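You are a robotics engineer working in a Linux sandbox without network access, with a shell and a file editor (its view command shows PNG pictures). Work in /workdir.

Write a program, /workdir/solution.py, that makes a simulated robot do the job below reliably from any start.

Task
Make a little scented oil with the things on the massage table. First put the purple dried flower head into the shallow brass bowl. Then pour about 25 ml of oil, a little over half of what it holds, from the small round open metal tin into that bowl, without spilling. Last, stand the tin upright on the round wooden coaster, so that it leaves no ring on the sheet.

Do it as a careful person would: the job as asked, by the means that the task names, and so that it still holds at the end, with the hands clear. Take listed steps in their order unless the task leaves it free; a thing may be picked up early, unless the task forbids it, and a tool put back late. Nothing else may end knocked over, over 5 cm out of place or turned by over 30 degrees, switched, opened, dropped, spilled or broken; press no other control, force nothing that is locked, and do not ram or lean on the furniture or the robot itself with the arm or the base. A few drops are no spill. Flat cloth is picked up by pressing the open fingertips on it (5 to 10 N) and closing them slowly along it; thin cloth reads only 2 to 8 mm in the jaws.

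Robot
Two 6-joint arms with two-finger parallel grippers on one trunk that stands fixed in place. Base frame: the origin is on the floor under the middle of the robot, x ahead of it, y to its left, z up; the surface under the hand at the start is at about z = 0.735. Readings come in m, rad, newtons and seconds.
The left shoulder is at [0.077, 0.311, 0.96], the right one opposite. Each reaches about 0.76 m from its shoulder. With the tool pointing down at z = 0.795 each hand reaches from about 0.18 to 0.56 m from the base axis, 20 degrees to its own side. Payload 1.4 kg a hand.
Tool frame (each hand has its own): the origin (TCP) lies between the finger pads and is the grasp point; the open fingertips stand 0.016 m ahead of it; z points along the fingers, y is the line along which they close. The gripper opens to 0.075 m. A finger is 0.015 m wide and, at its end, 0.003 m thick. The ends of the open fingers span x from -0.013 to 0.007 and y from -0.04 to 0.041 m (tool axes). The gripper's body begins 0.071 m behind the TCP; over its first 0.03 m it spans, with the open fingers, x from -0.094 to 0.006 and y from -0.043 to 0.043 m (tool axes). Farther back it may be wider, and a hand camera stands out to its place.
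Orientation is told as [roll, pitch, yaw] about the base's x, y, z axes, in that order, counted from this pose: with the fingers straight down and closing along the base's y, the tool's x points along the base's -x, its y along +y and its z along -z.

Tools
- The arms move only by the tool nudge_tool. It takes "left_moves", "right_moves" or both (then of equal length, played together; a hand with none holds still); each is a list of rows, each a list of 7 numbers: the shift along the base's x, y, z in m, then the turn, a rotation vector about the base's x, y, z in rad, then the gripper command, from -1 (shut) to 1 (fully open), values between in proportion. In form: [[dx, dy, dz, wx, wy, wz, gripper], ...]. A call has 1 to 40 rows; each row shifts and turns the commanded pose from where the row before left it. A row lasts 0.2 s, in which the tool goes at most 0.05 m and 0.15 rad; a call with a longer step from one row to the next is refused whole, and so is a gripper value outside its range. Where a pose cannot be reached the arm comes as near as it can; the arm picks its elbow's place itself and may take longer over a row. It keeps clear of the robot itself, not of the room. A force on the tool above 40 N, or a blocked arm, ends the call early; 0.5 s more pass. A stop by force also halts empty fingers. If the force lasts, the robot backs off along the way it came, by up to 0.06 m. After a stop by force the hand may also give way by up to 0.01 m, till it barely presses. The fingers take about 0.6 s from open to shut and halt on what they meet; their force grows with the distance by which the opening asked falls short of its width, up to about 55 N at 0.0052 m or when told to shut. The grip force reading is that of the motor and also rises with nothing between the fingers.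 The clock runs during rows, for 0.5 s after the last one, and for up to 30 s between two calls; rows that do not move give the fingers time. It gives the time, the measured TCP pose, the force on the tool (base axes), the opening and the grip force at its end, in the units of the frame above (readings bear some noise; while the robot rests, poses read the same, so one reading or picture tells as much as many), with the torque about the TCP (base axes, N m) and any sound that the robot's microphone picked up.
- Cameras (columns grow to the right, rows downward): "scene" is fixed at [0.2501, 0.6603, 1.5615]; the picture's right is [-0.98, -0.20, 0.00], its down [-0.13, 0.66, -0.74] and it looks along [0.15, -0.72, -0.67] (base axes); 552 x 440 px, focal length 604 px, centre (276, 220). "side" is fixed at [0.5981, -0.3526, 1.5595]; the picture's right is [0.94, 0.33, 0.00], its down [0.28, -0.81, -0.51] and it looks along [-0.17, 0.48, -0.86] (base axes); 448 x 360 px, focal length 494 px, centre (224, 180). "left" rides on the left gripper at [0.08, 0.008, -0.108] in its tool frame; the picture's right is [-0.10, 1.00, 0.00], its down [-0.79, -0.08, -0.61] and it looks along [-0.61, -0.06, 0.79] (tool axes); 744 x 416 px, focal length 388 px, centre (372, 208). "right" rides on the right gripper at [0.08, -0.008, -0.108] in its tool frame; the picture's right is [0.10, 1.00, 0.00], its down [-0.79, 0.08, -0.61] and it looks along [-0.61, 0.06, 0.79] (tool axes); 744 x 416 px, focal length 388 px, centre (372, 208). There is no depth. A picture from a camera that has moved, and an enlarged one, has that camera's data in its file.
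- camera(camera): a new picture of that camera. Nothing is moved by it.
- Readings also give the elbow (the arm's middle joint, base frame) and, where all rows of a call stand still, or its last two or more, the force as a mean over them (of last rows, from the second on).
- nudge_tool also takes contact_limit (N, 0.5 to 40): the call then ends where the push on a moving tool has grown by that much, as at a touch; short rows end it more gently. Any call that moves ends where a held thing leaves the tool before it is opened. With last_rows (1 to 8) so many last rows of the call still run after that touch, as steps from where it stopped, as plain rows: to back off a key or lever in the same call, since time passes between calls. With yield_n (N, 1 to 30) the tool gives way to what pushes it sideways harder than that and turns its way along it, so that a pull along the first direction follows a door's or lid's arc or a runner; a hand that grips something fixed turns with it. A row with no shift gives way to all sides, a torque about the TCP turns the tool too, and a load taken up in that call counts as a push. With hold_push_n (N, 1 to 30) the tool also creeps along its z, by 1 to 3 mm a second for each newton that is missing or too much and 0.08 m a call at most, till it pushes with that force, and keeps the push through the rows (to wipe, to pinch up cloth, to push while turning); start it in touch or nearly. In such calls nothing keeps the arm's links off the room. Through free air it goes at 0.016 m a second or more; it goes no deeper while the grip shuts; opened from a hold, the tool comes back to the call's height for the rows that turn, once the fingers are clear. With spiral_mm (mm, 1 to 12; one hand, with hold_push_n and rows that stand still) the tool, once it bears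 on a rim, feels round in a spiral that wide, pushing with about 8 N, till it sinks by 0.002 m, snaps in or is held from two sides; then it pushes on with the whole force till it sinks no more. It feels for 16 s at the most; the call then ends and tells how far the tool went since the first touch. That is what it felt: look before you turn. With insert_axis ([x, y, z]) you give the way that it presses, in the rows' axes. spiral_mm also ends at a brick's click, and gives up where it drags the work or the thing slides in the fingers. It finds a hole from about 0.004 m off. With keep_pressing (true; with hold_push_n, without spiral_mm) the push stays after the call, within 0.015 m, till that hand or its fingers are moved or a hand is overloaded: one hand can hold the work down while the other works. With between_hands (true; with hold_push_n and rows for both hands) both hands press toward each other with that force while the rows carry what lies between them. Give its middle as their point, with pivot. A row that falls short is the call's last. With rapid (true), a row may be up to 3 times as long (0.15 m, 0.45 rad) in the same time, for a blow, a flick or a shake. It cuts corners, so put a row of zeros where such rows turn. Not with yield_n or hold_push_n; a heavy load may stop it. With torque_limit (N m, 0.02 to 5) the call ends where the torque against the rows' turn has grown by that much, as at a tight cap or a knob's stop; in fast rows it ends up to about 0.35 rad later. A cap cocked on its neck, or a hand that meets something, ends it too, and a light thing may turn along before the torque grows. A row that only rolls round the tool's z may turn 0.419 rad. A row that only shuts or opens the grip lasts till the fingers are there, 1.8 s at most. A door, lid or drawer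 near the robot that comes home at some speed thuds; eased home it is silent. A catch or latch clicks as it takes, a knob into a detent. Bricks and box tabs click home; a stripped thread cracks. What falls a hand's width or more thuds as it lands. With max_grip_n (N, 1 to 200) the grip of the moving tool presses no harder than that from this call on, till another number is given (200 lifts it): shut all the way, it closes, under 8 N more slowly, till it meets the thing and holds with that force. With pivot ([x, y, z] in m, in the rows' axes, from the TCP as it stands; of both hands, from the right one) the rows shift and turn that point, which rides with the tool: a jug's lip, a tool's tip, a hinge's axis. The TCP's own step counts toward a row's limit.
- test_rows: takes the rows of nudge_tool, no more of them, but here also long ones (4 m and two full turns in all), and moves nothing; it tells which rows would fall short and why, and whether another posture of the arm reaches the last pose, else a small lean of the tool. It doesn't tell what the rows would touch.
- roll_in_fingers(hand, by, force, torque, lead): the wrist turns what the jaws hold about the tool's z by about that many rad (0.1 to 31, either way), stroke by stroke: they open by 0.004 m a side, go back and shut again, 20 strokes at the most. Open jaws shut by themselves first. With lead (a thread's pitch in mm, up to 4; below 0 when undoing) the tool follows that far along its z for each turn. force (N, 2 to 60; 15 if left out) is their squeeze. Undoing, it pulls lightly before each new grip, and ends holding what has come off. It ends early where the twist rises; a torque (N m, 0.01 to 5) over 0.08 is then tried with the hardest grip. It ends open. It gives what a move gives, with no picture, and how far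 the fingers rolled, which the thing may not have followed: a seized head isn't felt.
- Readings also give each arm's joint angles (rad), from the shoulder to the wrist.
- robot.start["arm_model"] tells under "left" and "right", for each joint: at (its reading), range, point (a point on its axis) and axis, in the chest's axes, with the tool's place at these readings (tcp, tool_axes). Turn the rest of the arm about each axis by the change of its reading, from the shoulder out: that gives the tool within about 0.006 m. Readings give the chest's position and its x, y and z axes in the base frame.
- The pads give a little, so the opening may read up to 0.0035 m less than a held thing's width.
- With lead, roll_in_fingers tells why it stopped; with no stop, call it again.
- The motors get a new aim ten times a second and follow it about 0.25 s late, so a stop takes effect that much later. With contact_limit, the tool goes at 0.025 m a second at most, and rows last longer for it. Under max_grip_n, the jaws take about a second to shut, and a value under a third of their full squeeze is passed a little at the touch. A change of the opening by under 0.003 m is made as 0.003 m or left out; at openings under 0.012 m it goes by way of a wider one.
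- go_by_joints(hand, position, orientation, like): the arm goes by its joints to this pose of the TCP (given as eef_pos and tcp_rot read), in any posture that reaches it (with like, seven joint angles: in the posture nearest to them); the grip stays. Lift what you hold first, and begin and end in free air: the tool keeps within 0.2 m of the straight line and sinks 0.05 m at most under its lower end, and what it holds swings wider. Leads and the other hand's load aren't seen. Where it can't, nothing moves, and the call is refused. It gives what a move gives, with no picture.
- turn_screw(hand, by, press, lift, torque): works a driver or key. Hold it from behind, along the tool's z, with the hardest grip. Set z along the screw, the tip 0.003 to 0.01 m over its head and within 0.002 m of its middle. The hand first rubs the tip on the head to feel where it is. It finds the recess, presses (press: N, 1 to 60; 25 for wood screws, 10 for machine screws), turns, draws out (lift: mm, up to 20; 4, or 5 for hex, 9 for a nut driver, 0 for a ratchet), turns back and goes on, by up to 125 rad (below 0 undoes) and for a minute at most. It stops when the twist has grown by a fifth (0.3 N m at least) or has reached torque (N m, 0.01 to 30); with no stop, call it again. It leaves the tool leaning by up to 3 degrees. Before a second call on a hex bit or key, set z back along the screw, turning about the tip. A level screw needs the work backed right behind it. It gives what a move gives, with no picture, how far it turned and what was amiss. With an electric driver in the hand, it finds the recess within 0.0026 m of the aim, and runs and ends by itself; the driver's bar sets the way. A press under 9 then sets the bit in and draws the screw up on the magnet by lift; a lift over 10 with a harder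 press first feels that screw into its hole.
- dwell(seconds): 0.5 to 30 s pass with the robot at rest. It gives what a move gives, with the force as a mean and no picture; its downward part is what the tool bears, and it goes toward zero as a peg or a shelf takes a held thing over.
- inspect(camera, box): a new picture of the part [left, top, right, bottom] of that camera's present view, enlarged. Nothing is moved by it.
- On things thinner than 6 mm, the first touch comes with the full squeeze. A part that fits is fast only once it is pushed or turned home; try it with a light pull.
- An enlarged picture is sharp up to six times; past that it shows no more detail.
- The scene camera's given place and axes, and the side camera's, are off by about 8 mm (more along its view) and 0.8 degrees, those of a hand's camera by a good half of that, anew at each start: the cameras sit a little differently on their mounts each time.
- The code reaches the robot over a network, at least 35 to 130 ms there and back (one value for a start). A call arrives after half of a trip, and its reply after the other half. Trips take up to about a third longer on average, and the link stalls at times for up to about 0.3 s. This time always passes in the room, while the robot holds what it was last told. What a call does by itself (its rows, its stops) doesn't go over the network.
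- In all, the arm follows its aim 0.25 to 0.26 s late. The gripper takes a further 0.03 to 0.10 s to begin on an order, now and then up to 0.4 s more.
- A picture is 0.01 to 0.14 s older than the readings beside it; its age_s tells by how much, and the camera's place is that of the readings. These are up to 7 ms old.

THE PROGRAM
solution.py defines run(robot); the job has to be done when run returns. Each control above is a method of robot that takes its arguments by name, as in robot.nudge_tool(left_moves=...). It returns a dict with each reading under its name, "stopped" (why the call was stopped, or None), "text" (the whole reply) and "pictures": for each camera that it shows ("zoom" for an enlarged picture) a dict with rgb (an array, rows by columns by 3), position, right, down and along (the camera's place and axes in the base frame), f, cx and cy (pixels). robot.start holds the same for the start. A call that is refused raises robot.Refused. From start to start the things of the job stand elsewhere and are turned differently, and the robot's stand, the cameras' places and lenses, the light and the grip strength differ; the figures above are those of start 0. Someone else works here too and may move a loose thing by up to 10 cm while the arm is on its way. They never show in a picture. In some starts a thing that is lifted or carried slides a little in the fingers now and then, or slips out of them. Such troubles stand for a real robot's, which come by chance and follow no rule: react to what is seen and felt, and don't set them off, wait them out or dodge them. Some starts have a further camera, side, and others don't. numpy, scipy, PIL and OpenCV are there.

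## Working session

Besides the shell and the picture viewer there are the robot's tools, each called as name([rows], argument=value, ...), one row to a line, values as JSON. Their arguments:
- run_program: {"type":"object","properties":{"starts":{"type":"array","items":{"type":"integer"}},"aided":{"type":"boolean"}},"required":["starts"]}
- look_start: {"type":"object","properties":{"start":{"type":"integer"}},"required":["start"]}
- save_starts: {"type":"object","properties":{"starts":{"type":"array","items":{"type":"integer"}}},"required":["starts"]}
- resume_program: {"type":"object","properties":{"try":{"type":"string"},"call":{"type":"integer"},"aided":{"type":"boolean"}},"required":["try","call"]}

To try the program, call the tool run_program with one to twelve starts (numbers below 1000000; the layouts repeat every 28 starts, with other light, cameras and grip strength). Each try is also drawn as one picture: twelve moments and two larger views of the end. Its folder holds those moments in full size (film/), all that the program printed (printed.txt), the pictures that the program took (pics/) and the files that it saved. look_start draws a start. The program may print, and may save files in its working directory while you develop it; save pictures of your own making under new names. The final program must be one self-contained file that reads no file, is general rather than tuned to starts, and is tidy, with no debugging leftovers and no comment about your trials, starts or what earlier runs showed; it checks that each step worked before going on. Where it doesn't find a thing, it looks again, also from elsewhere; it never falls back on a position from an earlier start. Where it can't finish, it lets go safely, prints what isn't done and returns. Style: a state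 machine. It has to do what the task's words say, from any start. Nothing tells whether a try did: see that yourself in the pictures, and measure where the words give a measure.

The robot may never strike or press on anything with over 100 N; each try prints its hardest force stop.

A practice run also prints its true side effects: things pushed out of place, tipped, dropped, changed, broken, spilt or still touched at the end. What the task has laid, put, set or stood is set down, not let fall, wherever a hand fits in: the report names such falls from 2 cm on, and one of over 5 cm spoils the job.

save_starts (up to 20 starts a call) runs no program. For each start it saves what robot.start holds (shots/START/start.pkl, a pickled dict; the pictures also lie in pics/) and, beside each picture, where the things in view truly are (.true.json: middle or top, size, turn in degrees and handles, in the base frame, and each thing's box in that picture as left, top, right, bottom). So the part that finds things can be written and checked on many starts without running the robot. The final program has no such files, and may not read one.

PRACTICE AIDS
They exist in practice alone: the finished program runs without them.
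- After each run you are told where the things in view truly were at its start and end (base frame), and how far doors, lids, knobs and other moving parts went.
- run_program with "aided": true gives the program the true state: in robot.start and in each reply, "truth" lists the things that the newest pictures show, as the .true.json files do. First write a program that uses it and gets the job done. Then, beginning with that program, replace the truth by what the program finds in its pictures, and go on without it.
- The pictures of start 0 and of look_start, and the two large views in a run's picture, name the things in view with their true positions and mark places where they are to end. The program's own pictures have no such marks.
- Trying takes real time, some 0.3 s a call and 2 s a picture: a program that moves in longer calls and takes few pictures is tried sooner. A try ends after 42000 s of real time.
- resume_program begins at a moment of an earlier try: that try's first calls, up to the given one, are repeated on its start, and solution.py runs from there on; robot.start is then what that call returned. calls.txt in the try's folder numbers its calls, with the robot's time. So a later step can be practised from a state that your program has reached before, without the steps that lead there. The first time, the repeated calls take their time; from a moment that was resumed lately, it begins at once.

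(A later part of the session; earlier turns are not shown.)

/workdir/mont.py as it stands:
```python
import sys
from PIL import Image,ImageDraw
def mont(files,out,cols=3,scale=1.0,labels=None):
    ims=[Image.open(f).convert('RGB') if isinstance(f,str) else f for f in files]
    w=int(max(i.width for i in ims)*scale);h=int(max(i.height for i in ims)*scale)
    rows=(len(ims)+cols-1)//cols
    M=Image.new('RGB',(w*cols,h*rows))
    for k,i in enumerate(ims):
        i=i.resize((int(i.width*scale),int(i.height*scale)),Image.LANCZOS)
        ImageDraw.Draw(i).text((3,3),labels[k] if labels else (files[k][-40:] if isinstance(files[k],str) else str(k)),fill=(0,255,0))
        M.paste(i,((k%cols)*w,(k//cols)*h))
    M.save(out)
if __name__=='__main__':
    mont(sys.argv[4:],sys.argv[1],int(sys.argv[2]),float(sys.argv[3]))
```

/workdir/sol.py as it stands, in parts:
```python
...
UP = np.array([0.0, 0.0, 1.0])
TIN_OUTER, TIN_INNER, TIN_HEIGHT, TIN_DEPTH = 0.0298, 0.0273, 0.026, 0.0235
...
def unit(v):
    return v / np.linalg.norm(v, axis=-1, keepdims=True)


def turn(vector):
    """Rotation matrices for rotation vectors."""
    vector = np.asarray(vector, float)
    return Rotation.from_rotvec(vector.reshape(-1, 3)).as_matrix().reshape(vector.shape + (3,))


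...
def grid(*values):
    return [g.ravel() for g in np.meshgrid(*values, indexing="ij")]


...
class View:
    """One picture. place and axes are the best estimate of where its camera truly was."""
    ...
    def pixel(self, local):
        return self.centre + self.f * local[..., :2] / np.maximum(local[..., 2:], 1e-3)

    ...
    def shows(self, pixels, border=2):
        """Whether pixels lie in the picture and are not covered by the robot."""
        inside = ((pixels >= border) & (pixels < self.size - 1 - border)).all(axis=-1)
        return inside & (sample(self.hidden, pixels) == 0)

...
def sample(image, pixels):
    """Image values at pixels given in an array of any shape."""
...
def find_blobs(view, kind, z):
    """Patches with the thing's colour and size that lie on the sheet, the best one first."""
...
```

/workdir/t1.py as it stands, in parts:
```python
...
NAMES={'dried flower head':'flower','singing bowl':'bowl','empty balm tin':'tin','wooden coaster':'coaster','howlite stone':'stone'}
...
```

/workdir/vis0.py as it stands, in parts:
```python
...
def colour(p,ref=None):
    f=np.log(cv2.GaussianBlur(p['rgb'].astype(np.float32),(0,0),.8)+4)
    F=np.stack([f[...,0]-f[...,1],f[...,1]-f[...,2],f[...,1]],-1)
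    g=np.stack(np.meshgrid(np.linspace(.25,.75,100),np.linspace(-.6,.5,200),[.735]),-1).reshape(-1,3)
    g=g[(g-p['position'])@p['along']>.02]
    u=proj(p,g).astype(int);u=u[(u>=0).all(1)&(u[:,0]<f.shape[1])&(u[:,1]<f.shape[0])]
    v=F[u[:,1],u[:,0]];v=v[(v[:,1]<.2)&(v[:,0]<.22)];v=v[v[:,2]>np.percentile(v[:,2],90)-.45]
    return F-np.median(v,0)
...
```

View /workdir/m1.png

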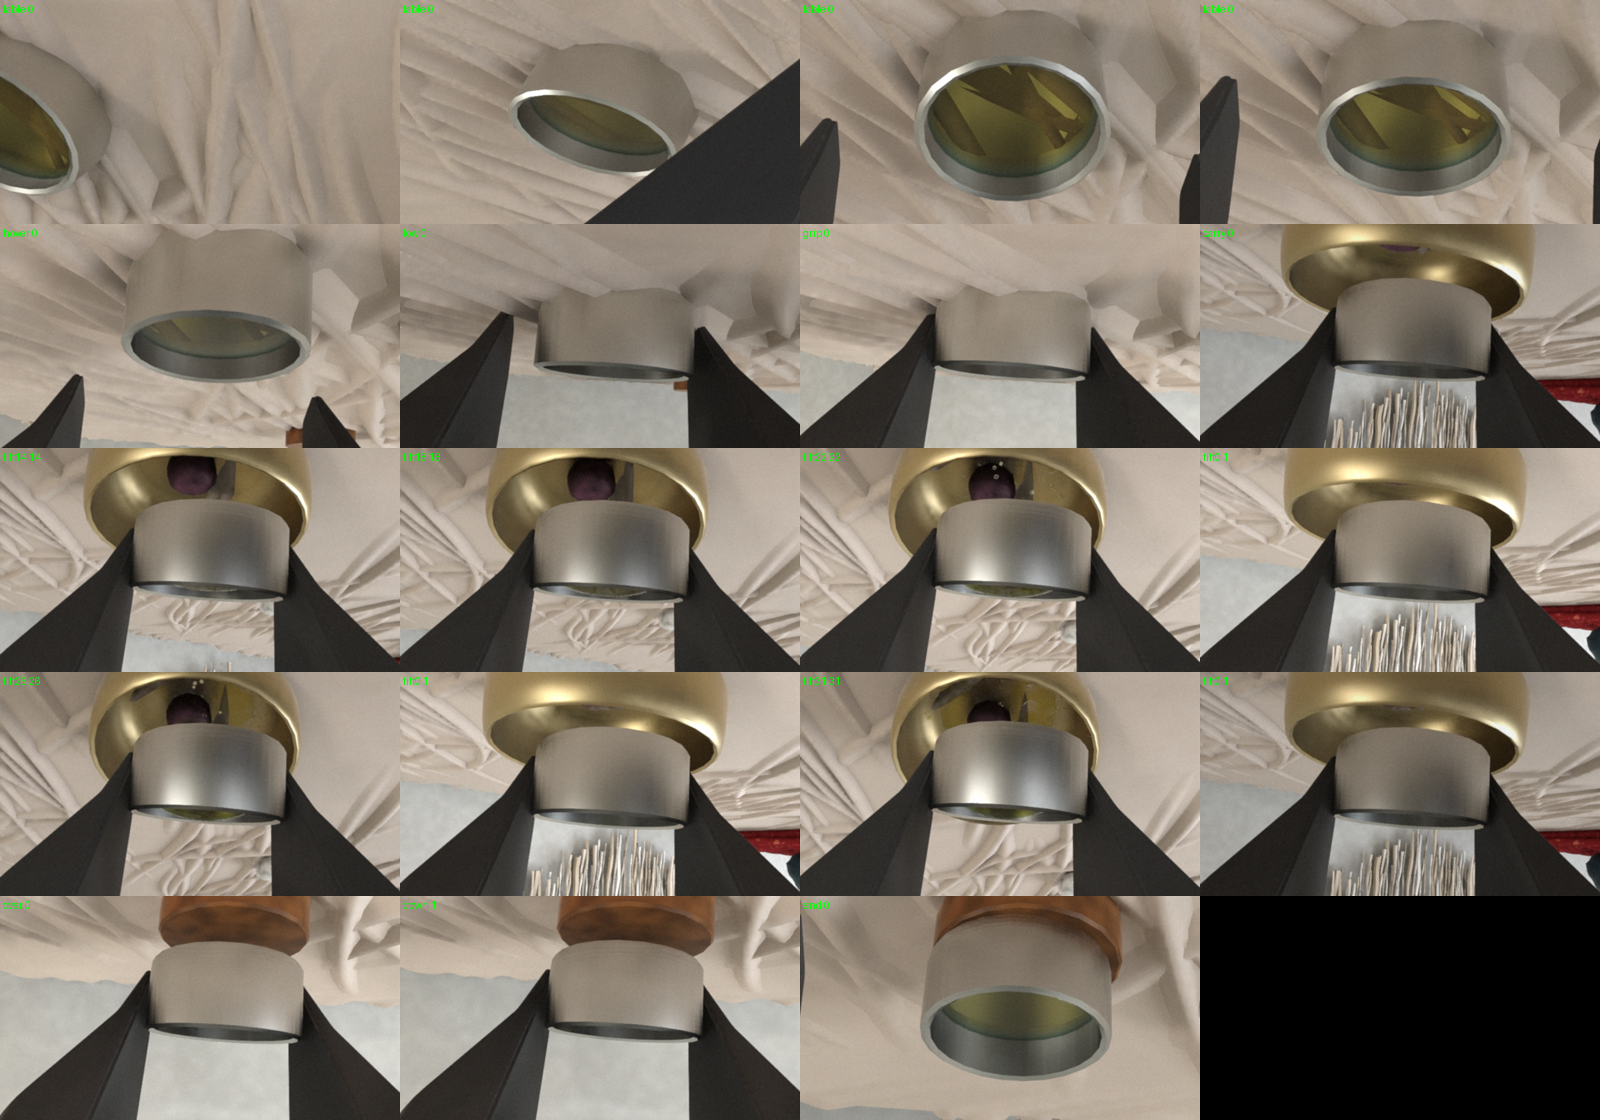

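View /workdir/m2.png

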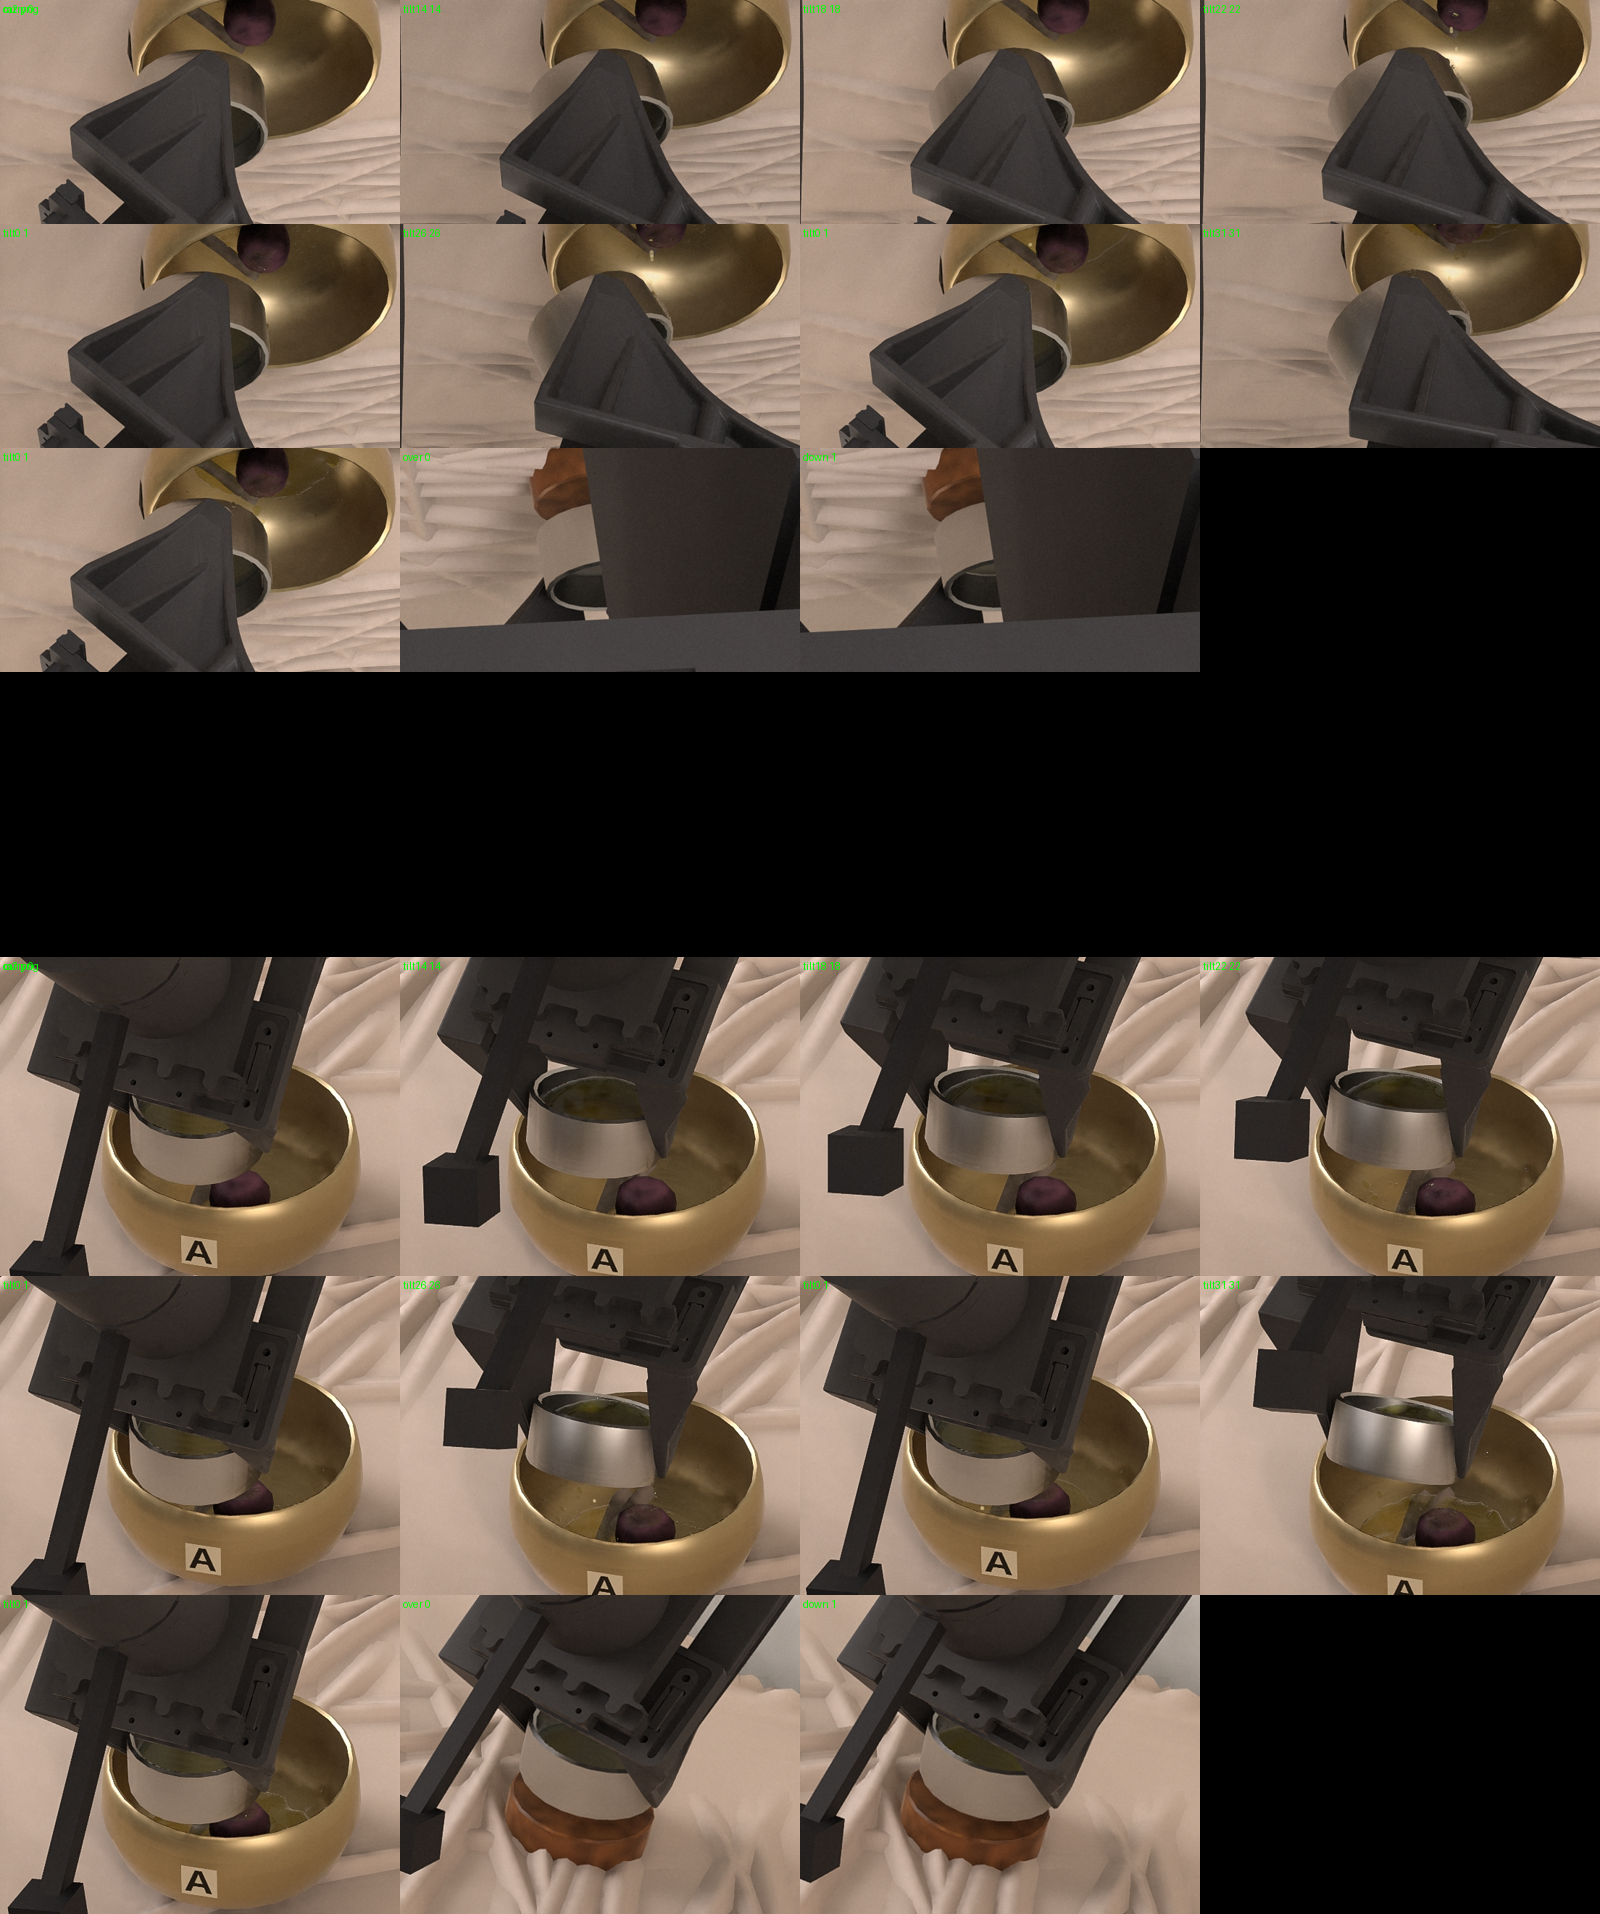

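```bash
cd /workdir && cat > src/c_tin.py <<'E'
# ---------------------------------------------------------------- the tin and its oil

# The middle and the axis of the tin's rim in camera axes, and the share of its edges that was seen.
Rim = namedtuple("Rim", "middle axis covariance support")


def rim_directions(middle, axis, angles):
    """Unit vectors in the plane of the rim; angle 0 points away from the camera."""
    away = unit(middle - (middle @ axis) * axis)
    return np.outer(np.cos(angles), away) + np.outer(np.sin(angles), np.cross(axis, away))


def tin_edges(middle, axis):
    """Points on the tin's edges about the rim's middle, their outward directions in the picture,
    and whether they lie on the inner edge, which is darker on its inside."""
    around = rim_directions(middle, axis, (np.arange(60) + 0.5) * np.pi / 30)
    facing = around @ middle < -TIN_OUTER - 0.01
    points = np.vstack([TIN_INNER * around, TIN_OUTER * around,
                        TIN_FOOT * around[facing] - TIN_HEIGHT * axis])
    outward = np.vstack([around, around, around[facing]])
    normals = np.cross(middle + points, np.cross(axis, outward))
    return points, unit(normals[:, :2]), np.arange(len(points)) < len(around)


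def fit_rim(view, middle, axis, shifts, tips, tilt_spread):
    """Fits the tin's edges to a picture, from the best of the given shifts and tips of a guess."""
    scale = view.f / middle[2]
    blur = max(0.8, 0.00022 * scale)
    light = cv2.GaussianBlur(view.colour[..., 2], (0, 0), blur)
    slopes = cv2.merge([cv2.Sobel(light, cv2.CV_32F, *order, scale=blur / 8)
                        for order in ((1, 0), (0, 1))])

    def strength(pixels, normals, inner):
        slope = np.sum(sample(slopes, pixels) * normals, axis=-1) * view.shows(pixels)
        return np.where(inner, np.maximum(slope, -0.3 * slope), 0.7 * np.abs(slope))

    scores = []
    for tip in tips:
        points, normals, inner = tin_edges(middle, turn(tip) @ axis)
        edge = strength(view.pixel(middle + shifts[:, None] + points), normals, inner)
        scores.append(np.mean(edge / (edge + 0.03), axis=1))
    tip, shift = np.unravel_index(np.argmax(scores), np.shape(scores))
    expected_axis, middle, axis = axis, middle + shifts[shift], turn(tips[tip]) @ axis

    for reach in np.array([1.5, 1.5, 1.2, 1.0, 0.8, 0.8, 0.6, 0.6]) * max(0.001 * scale, 2):
        points, normals, inner = tin_edges(middle, axis)
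        local, steps = middle + points, np.linspace(-reach, reach, 41)
        edge = strength(view.pixel(local) + steps[:, None, None] * normals, normals, inner)
        misses, peaks = steps[edge.argmax(axis=0)], edge.max(axis=0)
        weights = peaks ** 2 / (peaks ** 2 + 0.015 ** 2) * (1 - (misses / reach) ** 2) ** 2
        along = np.column_stack([normals, -np.sum(normals * local[:, :2], axis=1) / local[:, 2]])
        along *= view.f / local[:, 2:]
        design = np.hstack([along, np.cross(points, along)])
        noise = 2 * blur
        prior = np.diag(np.repeat([0.03, tilt_spread], 3) ** -2.0)
        covariance = np.linalg.inv(design.T * weights @ design / noise ** 2 + prior)
        step = covariance @ (design.T @ (weights * misses) / noise ** 2
                             + prior @ np.append(np.zeros(3), np.cross(axis, expected_axis)))
        middle, axis = middle + step[:3], turn(step[3:]) @ axis
    return Rim(middle, axis, covariance, weights[inner].mean())


E
sed -i 's/^TIN_OUTER, TIN_INNER, TIN_HEIGHT, TIN_DEPTH = .*/TIN_OUTER, TIN_INNER, TIN_FOOT = 0.0298, 0.0273, 0.029\nTIN_HEIGHT, TIN_DEPTH = 0.026, 0.0235/' src/a_geom.py
cat > mk.sh <<'E'
cat src/[a-z]_*.py > sol.py
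E
sh mk.sh
cat > t2.py <<'E'
from sol import *
import pickle,sys,time
from mont import mont
from PIL import Image
np.set_printoptions(precision=2,suppress=True,linewidth=200)
def draw(v,rgb,r):
    im=rgb.copy();p,n,i=tin_edges(r.middle,r.axis)
    for u in v.pixel(r.middle+p): cv2.circle(im,(int(u[0]*16),int(u[1]*16)),16,(255,0,0),-1,cv2.LINE_AA,4)
    return im
def unwrap(v,img,r,A=np.linspace(-1.3,1.3,160),D=np.arange(-.003,.026,.0002)):
    a=rim_directions(r.middle,r.axis,A);P=r.middle+TIN_INNER*a[None]-D[:,None,None]*r.axis
    return sample(img,v.pixel(P))
def fit(e):
    v=View(e['cam'],e['pic']);v.place,v.axes=e['place'],e['axes']
    ax=UP
    if e['tag'].startswith('tilt'): ax=turn(e['tool'][1][:,1]*np.radians(int(e['tag'][4:])))@UP
    m=v.local(np.array(e['truth']['centre'])+.013*ax);ax=ax@v.axes
    d=unit(m);s=unit(np.cross(d,ax));B=np.array([s,np.cross(d,s),d])
    sh=np.stack(grid(np.arange(-.012,.0121,.0008),np.arange(-.012,.0121,.0008),np.linalg.norm(m)*np.arange(-.09,.091,.03)),1)@B
    return v,m,ax,fit_rim(v,m,ax,sh,np.outer([-.05,0,.05],s),.1),B
if __name__=='__main__':
  for run in sys.argv[1:]:
    L=[e for e in pickle.load(open(run+'/tin.pkl','rb')) if e['cam']=='right'];ims=[];uw=[];O=[]
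    for e in L:
        t=time.time();v,m,ax,r,B=fit(e);O.append(tuple(r))
        print(e['tag'],e['truth']['tilt'],round(time.time()-t,2),'sup',round(r.support,2),B@(r.middle-m)*1e3,'tip',np.degrees(B@np.cross(ax,r.axis)),r.middle*1e3,np.degrees(r.axis),np.degrees(np.sqrt(np.diag(B@r.covariance[3:,3:]@B.T))))
        ims.append(Image.fromarray(draw(v,e['pic']['rgb'],r)[:,150:620]));uw.append(Image.fromarray(unwrap(v,e['pic']['rgb'],r)))
    pickle.dump(O,open(run+'/rims.pkl','wb'))
    mont(ims,run+'/fit.png',5,.8,[e['tag'] for e in L]);mont(uw,run+'/uw.png',5,2,[e['tag'] for e in L])
E
python3 t2.py runs/005_start4 runs/005_start9
```

```text
table 0 0.53 sup 0.27 [ 2.58  6.48 10.27] tip [ 0.96  4.61 -2.16] [-103.53 -147.15  246.24] [  3.06  42.14 -38.7 ] [4.49 4.36 5.5 ]
table 0 0.44 sup 0.68 [ 8.1   4.26 -4.3 ] tip [-0.55 -0.06  0.07] [-172.02  -59.63  248.25] [ -2.26  42.91 -37.9 ] [0.26 4.37 3.71]
table 0 0.44 sup 0.0 [ -9.95 -12.2  -28.63] tip [-0.02 -0.09  0.08] [-91.07 -83.34 132.38] [ -2.92  50.8  -26.33] [4.83 5.4  5.5 ]
table 0 0.37 sup 0.62 [-1.77  8.43 -6.24] tip [ 0.53 -0.05  0.04] [  0.58 -25.58 197.77] [ -1.42  42.87 -37.99] [0.37 3.95 4.16]
table 0 0.37 sup 0.76 [-2.    6.93 -7.74] tip [ 0.15 -0.04  0.05] [ -0.33  -9.56 205.44] [ -1.95  46.53 -33.38] [0.26 4.62 3.4 ]
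hover 0 0.46 sup 0.54 [-2.16  7.57 -8.72] tip [ 0.01  0.21 -0.25] [  5.66 -26.75 142.9 ] [ -1.86  48.27 -30.81] [0.26 4.38 3.71]
low 0 0.35 sup 0.44 [-2.58  4.88 -9.75] tip [-0.03  0.23 -0.43] [  5.16   4.09 125.2 ] [ -1.72  48.39 -30.63] [0.22 5.04 2.73]
grip 0 0.35 sup 0.5 [-3.25  5.15 -9.69] tip [ 0.26  0.13 -0.24] [  3.09   6.13 127.75] [ -1.85  47.9  -31.38] [0.23 5.05 2.72]
carry 3 0.36 sup 0.65 [-5.77  4.47 -8.59] tip [ 3.07 -0.08  0.15] [  3.14   4.39 125.58] [ -2.24  46.52 -33.37] [0.21 4.88 3.02]
tilt14 11 0.36 sup 0.65 [-6.14  5.73 -6.75] tip [ 2.94 -0.14  0.25] [  3.09   4.36 125.58] [ -2.25  46.57 -33.31] [0.22 4.91 2.96]
tilt18 15 0.41 sup 0.61 [-6.16  5.15 -6.53] tip [ 2.98 -0.19  0.36] [  3.04   4.34 125.42] [ -2.31  46.64 -33.21] [0.23 4.9  2.98]
tilt22 19 0.42 sup 0.63 [-5.45  6.48 -6.5 ] tip [ 2.78 -0.13  0.25] [  3.08   4.31 125.67] [ -2.29  46.64 -33.2 ] [0.25 4.93 2.93]
tilt0 2 0.36 sup 0.67 [-5.7   3.26 -8.49] tip [ 2.37 -0.01  0.02] [  3.15   4.4  125.65] [ -2.09  46.45 -33.47] [0.21 4.84 3.08]
tilt26 22 0.35 sup 0.65 [-6.39  7.14 -6.23] tip [ 3.4  -0.13  0.25] [  3.06   4.27 125.71] [ -2.21  46.58 -33.29] [0.24 4.94 2.91]
tilt0 3 0.34 sup 0.65 [-6.84  3.43 -8.72] tip [ 2.74 -0.06  0.11] [  3.09   4.35 125.69] [ -2.29  46.39 -33.55] [0.21 4.84 3.08]
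tilt31 27 0.34 sup 0.61 [-6.47  7.42 -4.85] tip [ 3.47 -0.13  0.26] [  3.07   4.22 125.91] [ -2.21  46.54 -33.35] [0.24 4.95 2.9 ]
tilt0 2 0.4 sup 0.63 [-5.87  3.04 -8.51] tip [ 2.61 -0.06  0.1 ] [  3.04   4.31 125.6 ] [ -2.3   46.32 -33.65] [0.21 4.82 3.11]
over 3 0.37 sup 0.57 [  0.13   7.44 -11.42] tip [ 2.95  0.05 -0.1 ] [  3.07   4.36 125.18] [ -2.09  46.4  -33.54] [0.2  4.94 2.91]
down 4 0.34 sup 0.6 [ -0.1    7.58 -11.62] tip [ 3.54  0.05 -0.11] [  3.14   4.37 125.3 ] [ -2.1   46.45 -33.48] [0.2  4.95 2.9 ]
end 0 0.36 sup 0.66 [  0.79   7.28 -10.13] tip [-0.65 -0.06  0.1 ] [ -3.18  -7.92 265.53] [ -2.66  50.01 -27.84] [0.21 5.   2.8 ]
table 0 0.41 sup 0.31 [-2.66  2.82 17.06] tip [ 0.6   0.07 -0.08] [-281.13  -97.81  290.63] [  0.49  39.97 -41.05] [0.38 4.29 3.83]
table 0 0.36 sup 0.81 [-1.5   2.75  6.64] tip [-0.63 -0.03  0.05] [-251.19   42.5   364.37] [ -2.17  43.39 -37.36] [0.26 5.16 2.5 ]
table 0 0.33 sup 0.73 [-3.41  1.51  0.25] tip [ 0.3   0.03 -0.03] [  5.17 -22.66 187.57] [ -1.33  43.46 -37.32] [0.3  3.91 4.21]
table 0 0.37 sup 0.74 [-4.15  0.77  0.34] tip [ 0.15  0.05 -0.07] [  3.82  -8.75 197.09] [ -1.74  46.9  -32.86] [0.25 4.56 3.48]
hover 0 0.35 sup 0.71 [-5.3  -0.21 -0.47] tip [-0.12  0.03 -0.08] [  9.92 -26.07 128.05] [-4.13 56.38 -9.34] [0.2  5.35 2.08]
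low 0 0.33 sup 0.68 [-4.95 -0.74 -0.51] tip [-0.36 -0.01  0.06] [  6.88   7.57 122.02] [-4.29 56.47 -8.72] [0.13 5.7  0.6 ]
grip 0 0.34 sup 0.67 [-5.22 -0.69  2.  ] tip [-0.19 -0.01  0.06] [  4.26   7.56 125.06] [-4.29 56.44 -8.89] [0.14 5.7  0.62]
carry 0 0.33 sup 0.76 [-4.51 -0.51 -1.94] tip [-0.18 -0.    0.01] [  3.58   7.24 121.05] [-4.1  56.47 -8.77] [0.13 5.7  0.6 ]
tilt14 14 0.33 sup 0.74 [-3.37  0.53 -2.49] tip [-0.34 -0.02  0.18] [  3.56   7.27 120.8 ] [-4.1  56.48 -8.75] [0.13 5.71 0.54]
tilt18 18 0.34 sup 0.73 [-3.5   0.33 -1.77] tip [-0.25 -0.02  0.21] [  3.43   7.26 120.8 ] [-4.2  56.48 -8.7 ] [0.13 5.71 0.55]
tilt22 22 0.34 sup 0.73 [-4.17  0.77 -2.05] tip [-0.37 -0.03  0.31] [  3.39   7.24 120.67] [-4.24 56.47 -8.7 ] [0.13 5.71 0.53]
tilt0 1 0.34 sup 0.68 [-4.08  0.18 -1.59] tip [-0.99 -0.    0.02] [  3.59   7.27 120.93] [-4.09 56.48 -8.71] [0.13 5.7  0.56]
tilt26 26 0.34 sup 0.72 [-2.53  0.82 -1.22] tip [-0.54 -0.02  0.16] [  3.45   7.25 120.73] [-4.19 56.48 -8.66] [0.13 5.71 0.52]
tilt0 1 0.32 sup 0.72 [-3.96 -0.57 -1.49] tip [-0.72 -0.01  0.13] [  3.7    7.27 120.97] [-4.14 56.47 -8.79] [0.13 5.7  0.6 ]
tilt31 31 0.32 sup 0.69 [-2.91  1.34 -2.16] tip [-0.48 -0.01  0.15] [  3.42   7.25 120.59] [-4.2  56.49 -8.63] [0.13 5.71 0.5 ]
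tilt0 1 0.31 sup 0.72 [-4.19 -0.85 -1.07] tip [-0.74  0.01 -0.05] [  3.54   7.25 121.06] [-4.15 56.47 -8.74] [0.13 5.7  0.61]
over 0 0.31 sup 0.78 [-9.14  3.71 -1.17] tip [-0.51 -0.02  0.21] [  3.37   7.21 120.95] [-4.27 56.47 -8.71] [0.13 5.72 0.4 ]
down 1 0.34 sup 0.79 [-9.05  4.22 -1.95] tip [ 0.58  0.   -0.04] [  3.37   7.21 120.96] [-4.24 56.47 -8.71] [0.13 5.72 0.38]
end 0 0.32 sup 0.67 [-4.97  2.78 -0.31] tip [-0.64 -0.05  0.08] [ -0.17   0.86 259.63] [ -2.8   49.94 -27.96] [0.21 5.04 2.73]
```

View /workdir/runs/005_start4/fit.png

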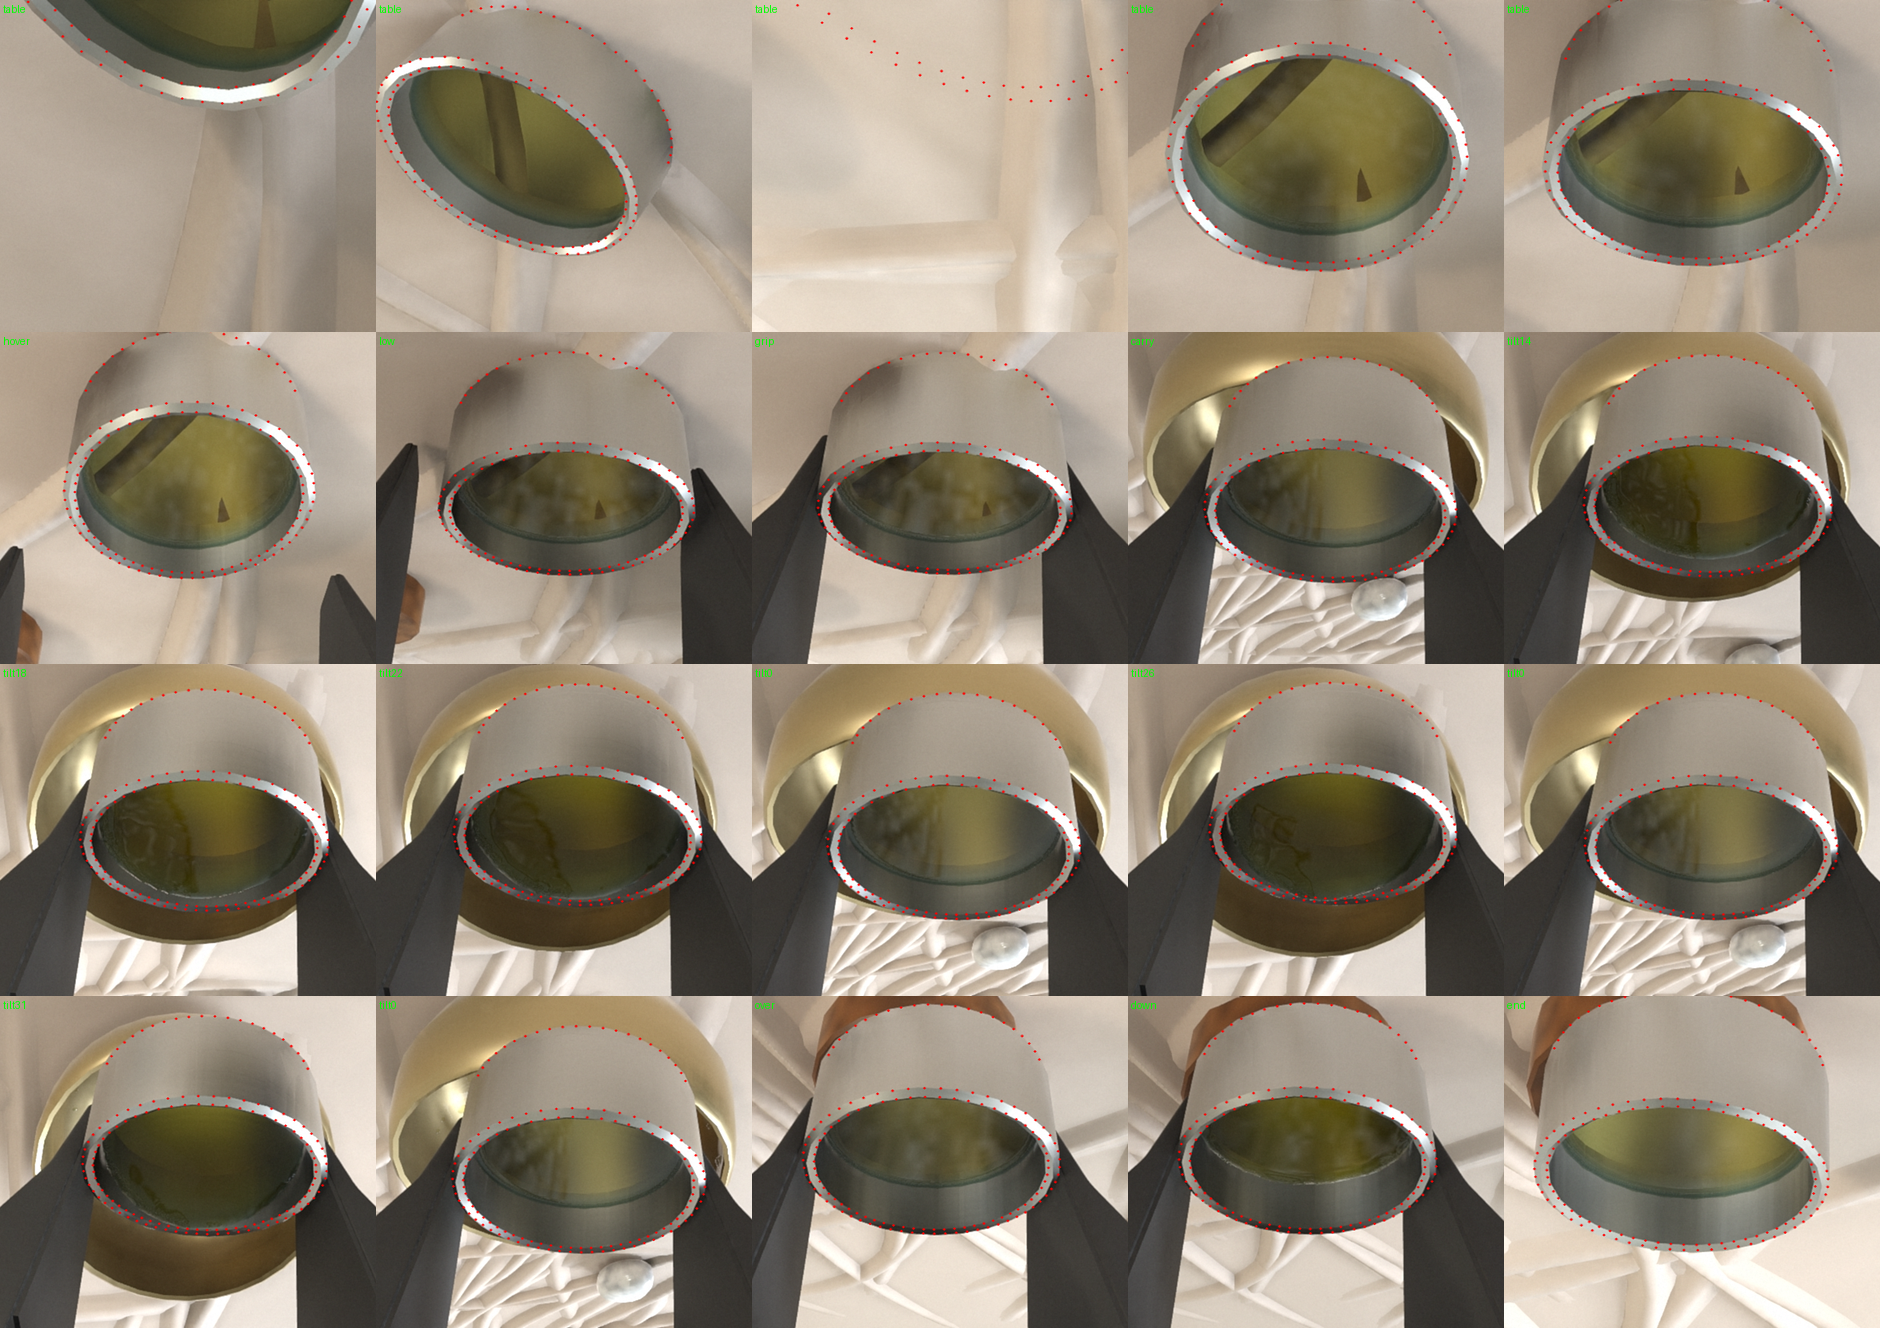

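View /workdir/runs/005_start4/uw.png

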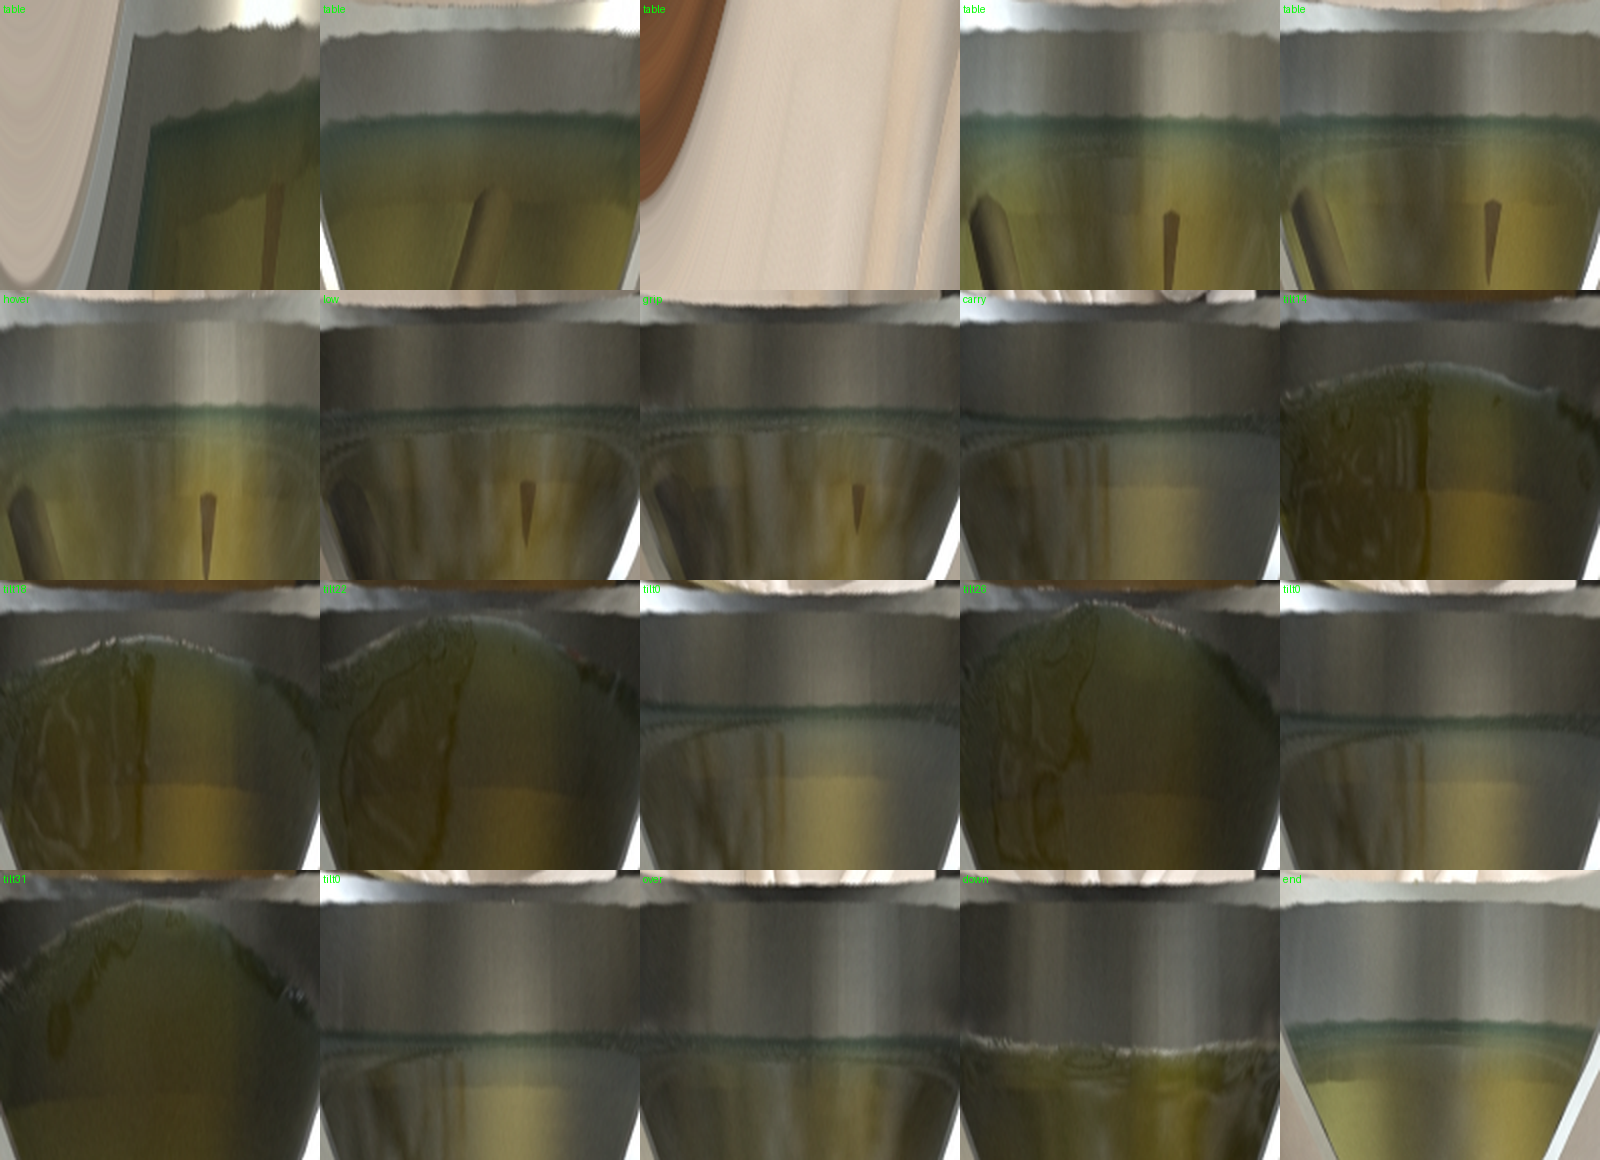

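```bash
cd /workdir && cat >> src/c_tin.py <<'E'
def find_rim(view, middle, axis, reach, tips=(0.0,), tilt_spread=0.05):
    """Searches a picture for the tin's rim about a guess in camera axes."""
    along, distance = unit(middle), np.linalg.norm(middle)
    across = unit(np.cross(along, axis))
    aside = np.arange(-reach, reach, max(0.0009, distance / view.f))
    shifts = np.stack(grid(aside, aside, distance * np.linspace(-0.09, 0.09, 7)), axis=1)
    return fit_rim(view, middle, axis, shifts @ [across, np.cross(along, across), along],
                   np.outer(tips, across), tilt_spread)


def oil_profile(view, rim, up):
    depths = np.arange(0.001, TIN_DEPTH + 0.002, 0.0001)
    around = TIN_INNER * rim_directions(rim.middle, rim.axis, np.linspace(-0.9, 0.9, 60))
    sunk = depths[:, None] + around @ up / (rim.axis @ up)
    wall = rim.middle + around - sunk[..., None] * rim.axis
    entry = wall * (rim.middle @ rim.axis) / (wall @ rim.axis)[..., None]
    seen = (np.linalg.norm(entry - rim.middle, axis=-1) < TIN_INNER - 0.001) & (sunk > 0.001)
    colour = sample(view.colour, view.pixel(wall))
    return depths, colour, seen & view.shows(view.pixel(wall))


E
sh mk.sh
cat > t3.py <<'E'
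from sol import *
import pickle,sys,json
from t1 import NAMES
from t2 import draw,unwrap
from mont import mont
from PIL import Image
ims=[];lab=[]
def plot(v,rgb,r,up):
    d,c,s=oil_profile(v,r,up);uw=cv2.resize(unwrap(v,rgb,r,np.linspace(-.9,.9,60),d),(100,len(d)))
    P=np.zeros((len(d),100,3),np.uint8);g=c[...,1]-c[...,0]
    for ch,col,k in((g,(0,255,0),200),(-c[...,0],(0,255,255),300),(-c[...,2],(255,255,255),150)):
        n=12;st=np.where(s[n:]&s[:-n],ch[n:]-ch[:-n],0).mean(1);cv2.polylines(P,[np.c_[30+st*k,np.arange(len(st))+n//2].astype(np.int32)],False,col)
    st=np.where(s[n:]&s[:-n],-c[n:,:,0]+c[:-n,:,0],0).mean(1)
    u=v.pixel(r.middle);e=v.f*.04/r.middle[2];M=np.array([[len(d)/2/e,0,0],[0,len(d)/2/e,0]]);M[:,2]=-(u-e)*len(d)/2/e
    return Image.fromarray(np.hstack([cv2.warpAffine(rgb,M,(len(d),len(d)))[:,30:-30],uw,P])),d[st.argmax()+n//2]*1e3,st.max()
if __name__=='__main__':
  for s in range(18):
    d=pickle.load(open(f'shots/{s}/start.pkl','rb'))
    for c in ('right','left'):
        p=d['pictures'][c];v=View(c,p)
        for b in find_blobs(v,'tin',.757):
            r=find_rim(v,v.local(b.place+.004*UP),UP@v.axes,.014)
            if r.support<.4: continue
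            im,fb,k=plot(v,p['rgb'],r,r.axis);ims.append(im);lab.append(f'{s} {c} {r.support:.2f} {fb:.1f}');print(lab[-1],k,r.middle[2])
  mont(ims,'m1.png',4,1,lab)
E
python3 t3.py
```

```text
0 right 0.79 6.3 0.0067041744 0.5621497849709549
4 left 0.68 6.8 0.013588908 0.3895206246409225
5 right 0.65 3.2 0.011965988 0.40050586396155186
6 right 0.62 1.9 0.0036388903 0.414543174119569
8 left 0.55 8.0 0.024920579 0.34477303766459866
9 right 0.61 6.0 0.00498628 0.434866577935004
9 left 0.78 6.0 0.015654385 0.4981340687759402
10 left 0.59 8.0 0.02407465 0.33864726556511543
12 right 0.59 6.4 0.010539833 0.46996648652468526
12 left 0.66 5.8 0.012266413 0.44862979658638064
13 right 0.43 4.2 0.014869236 0.3685667381605575
16 left 0.49 7.3 0.016797235 0.3601844986233936
17 right 0.55 5.7 0.00729889 0.4447903995846755
```

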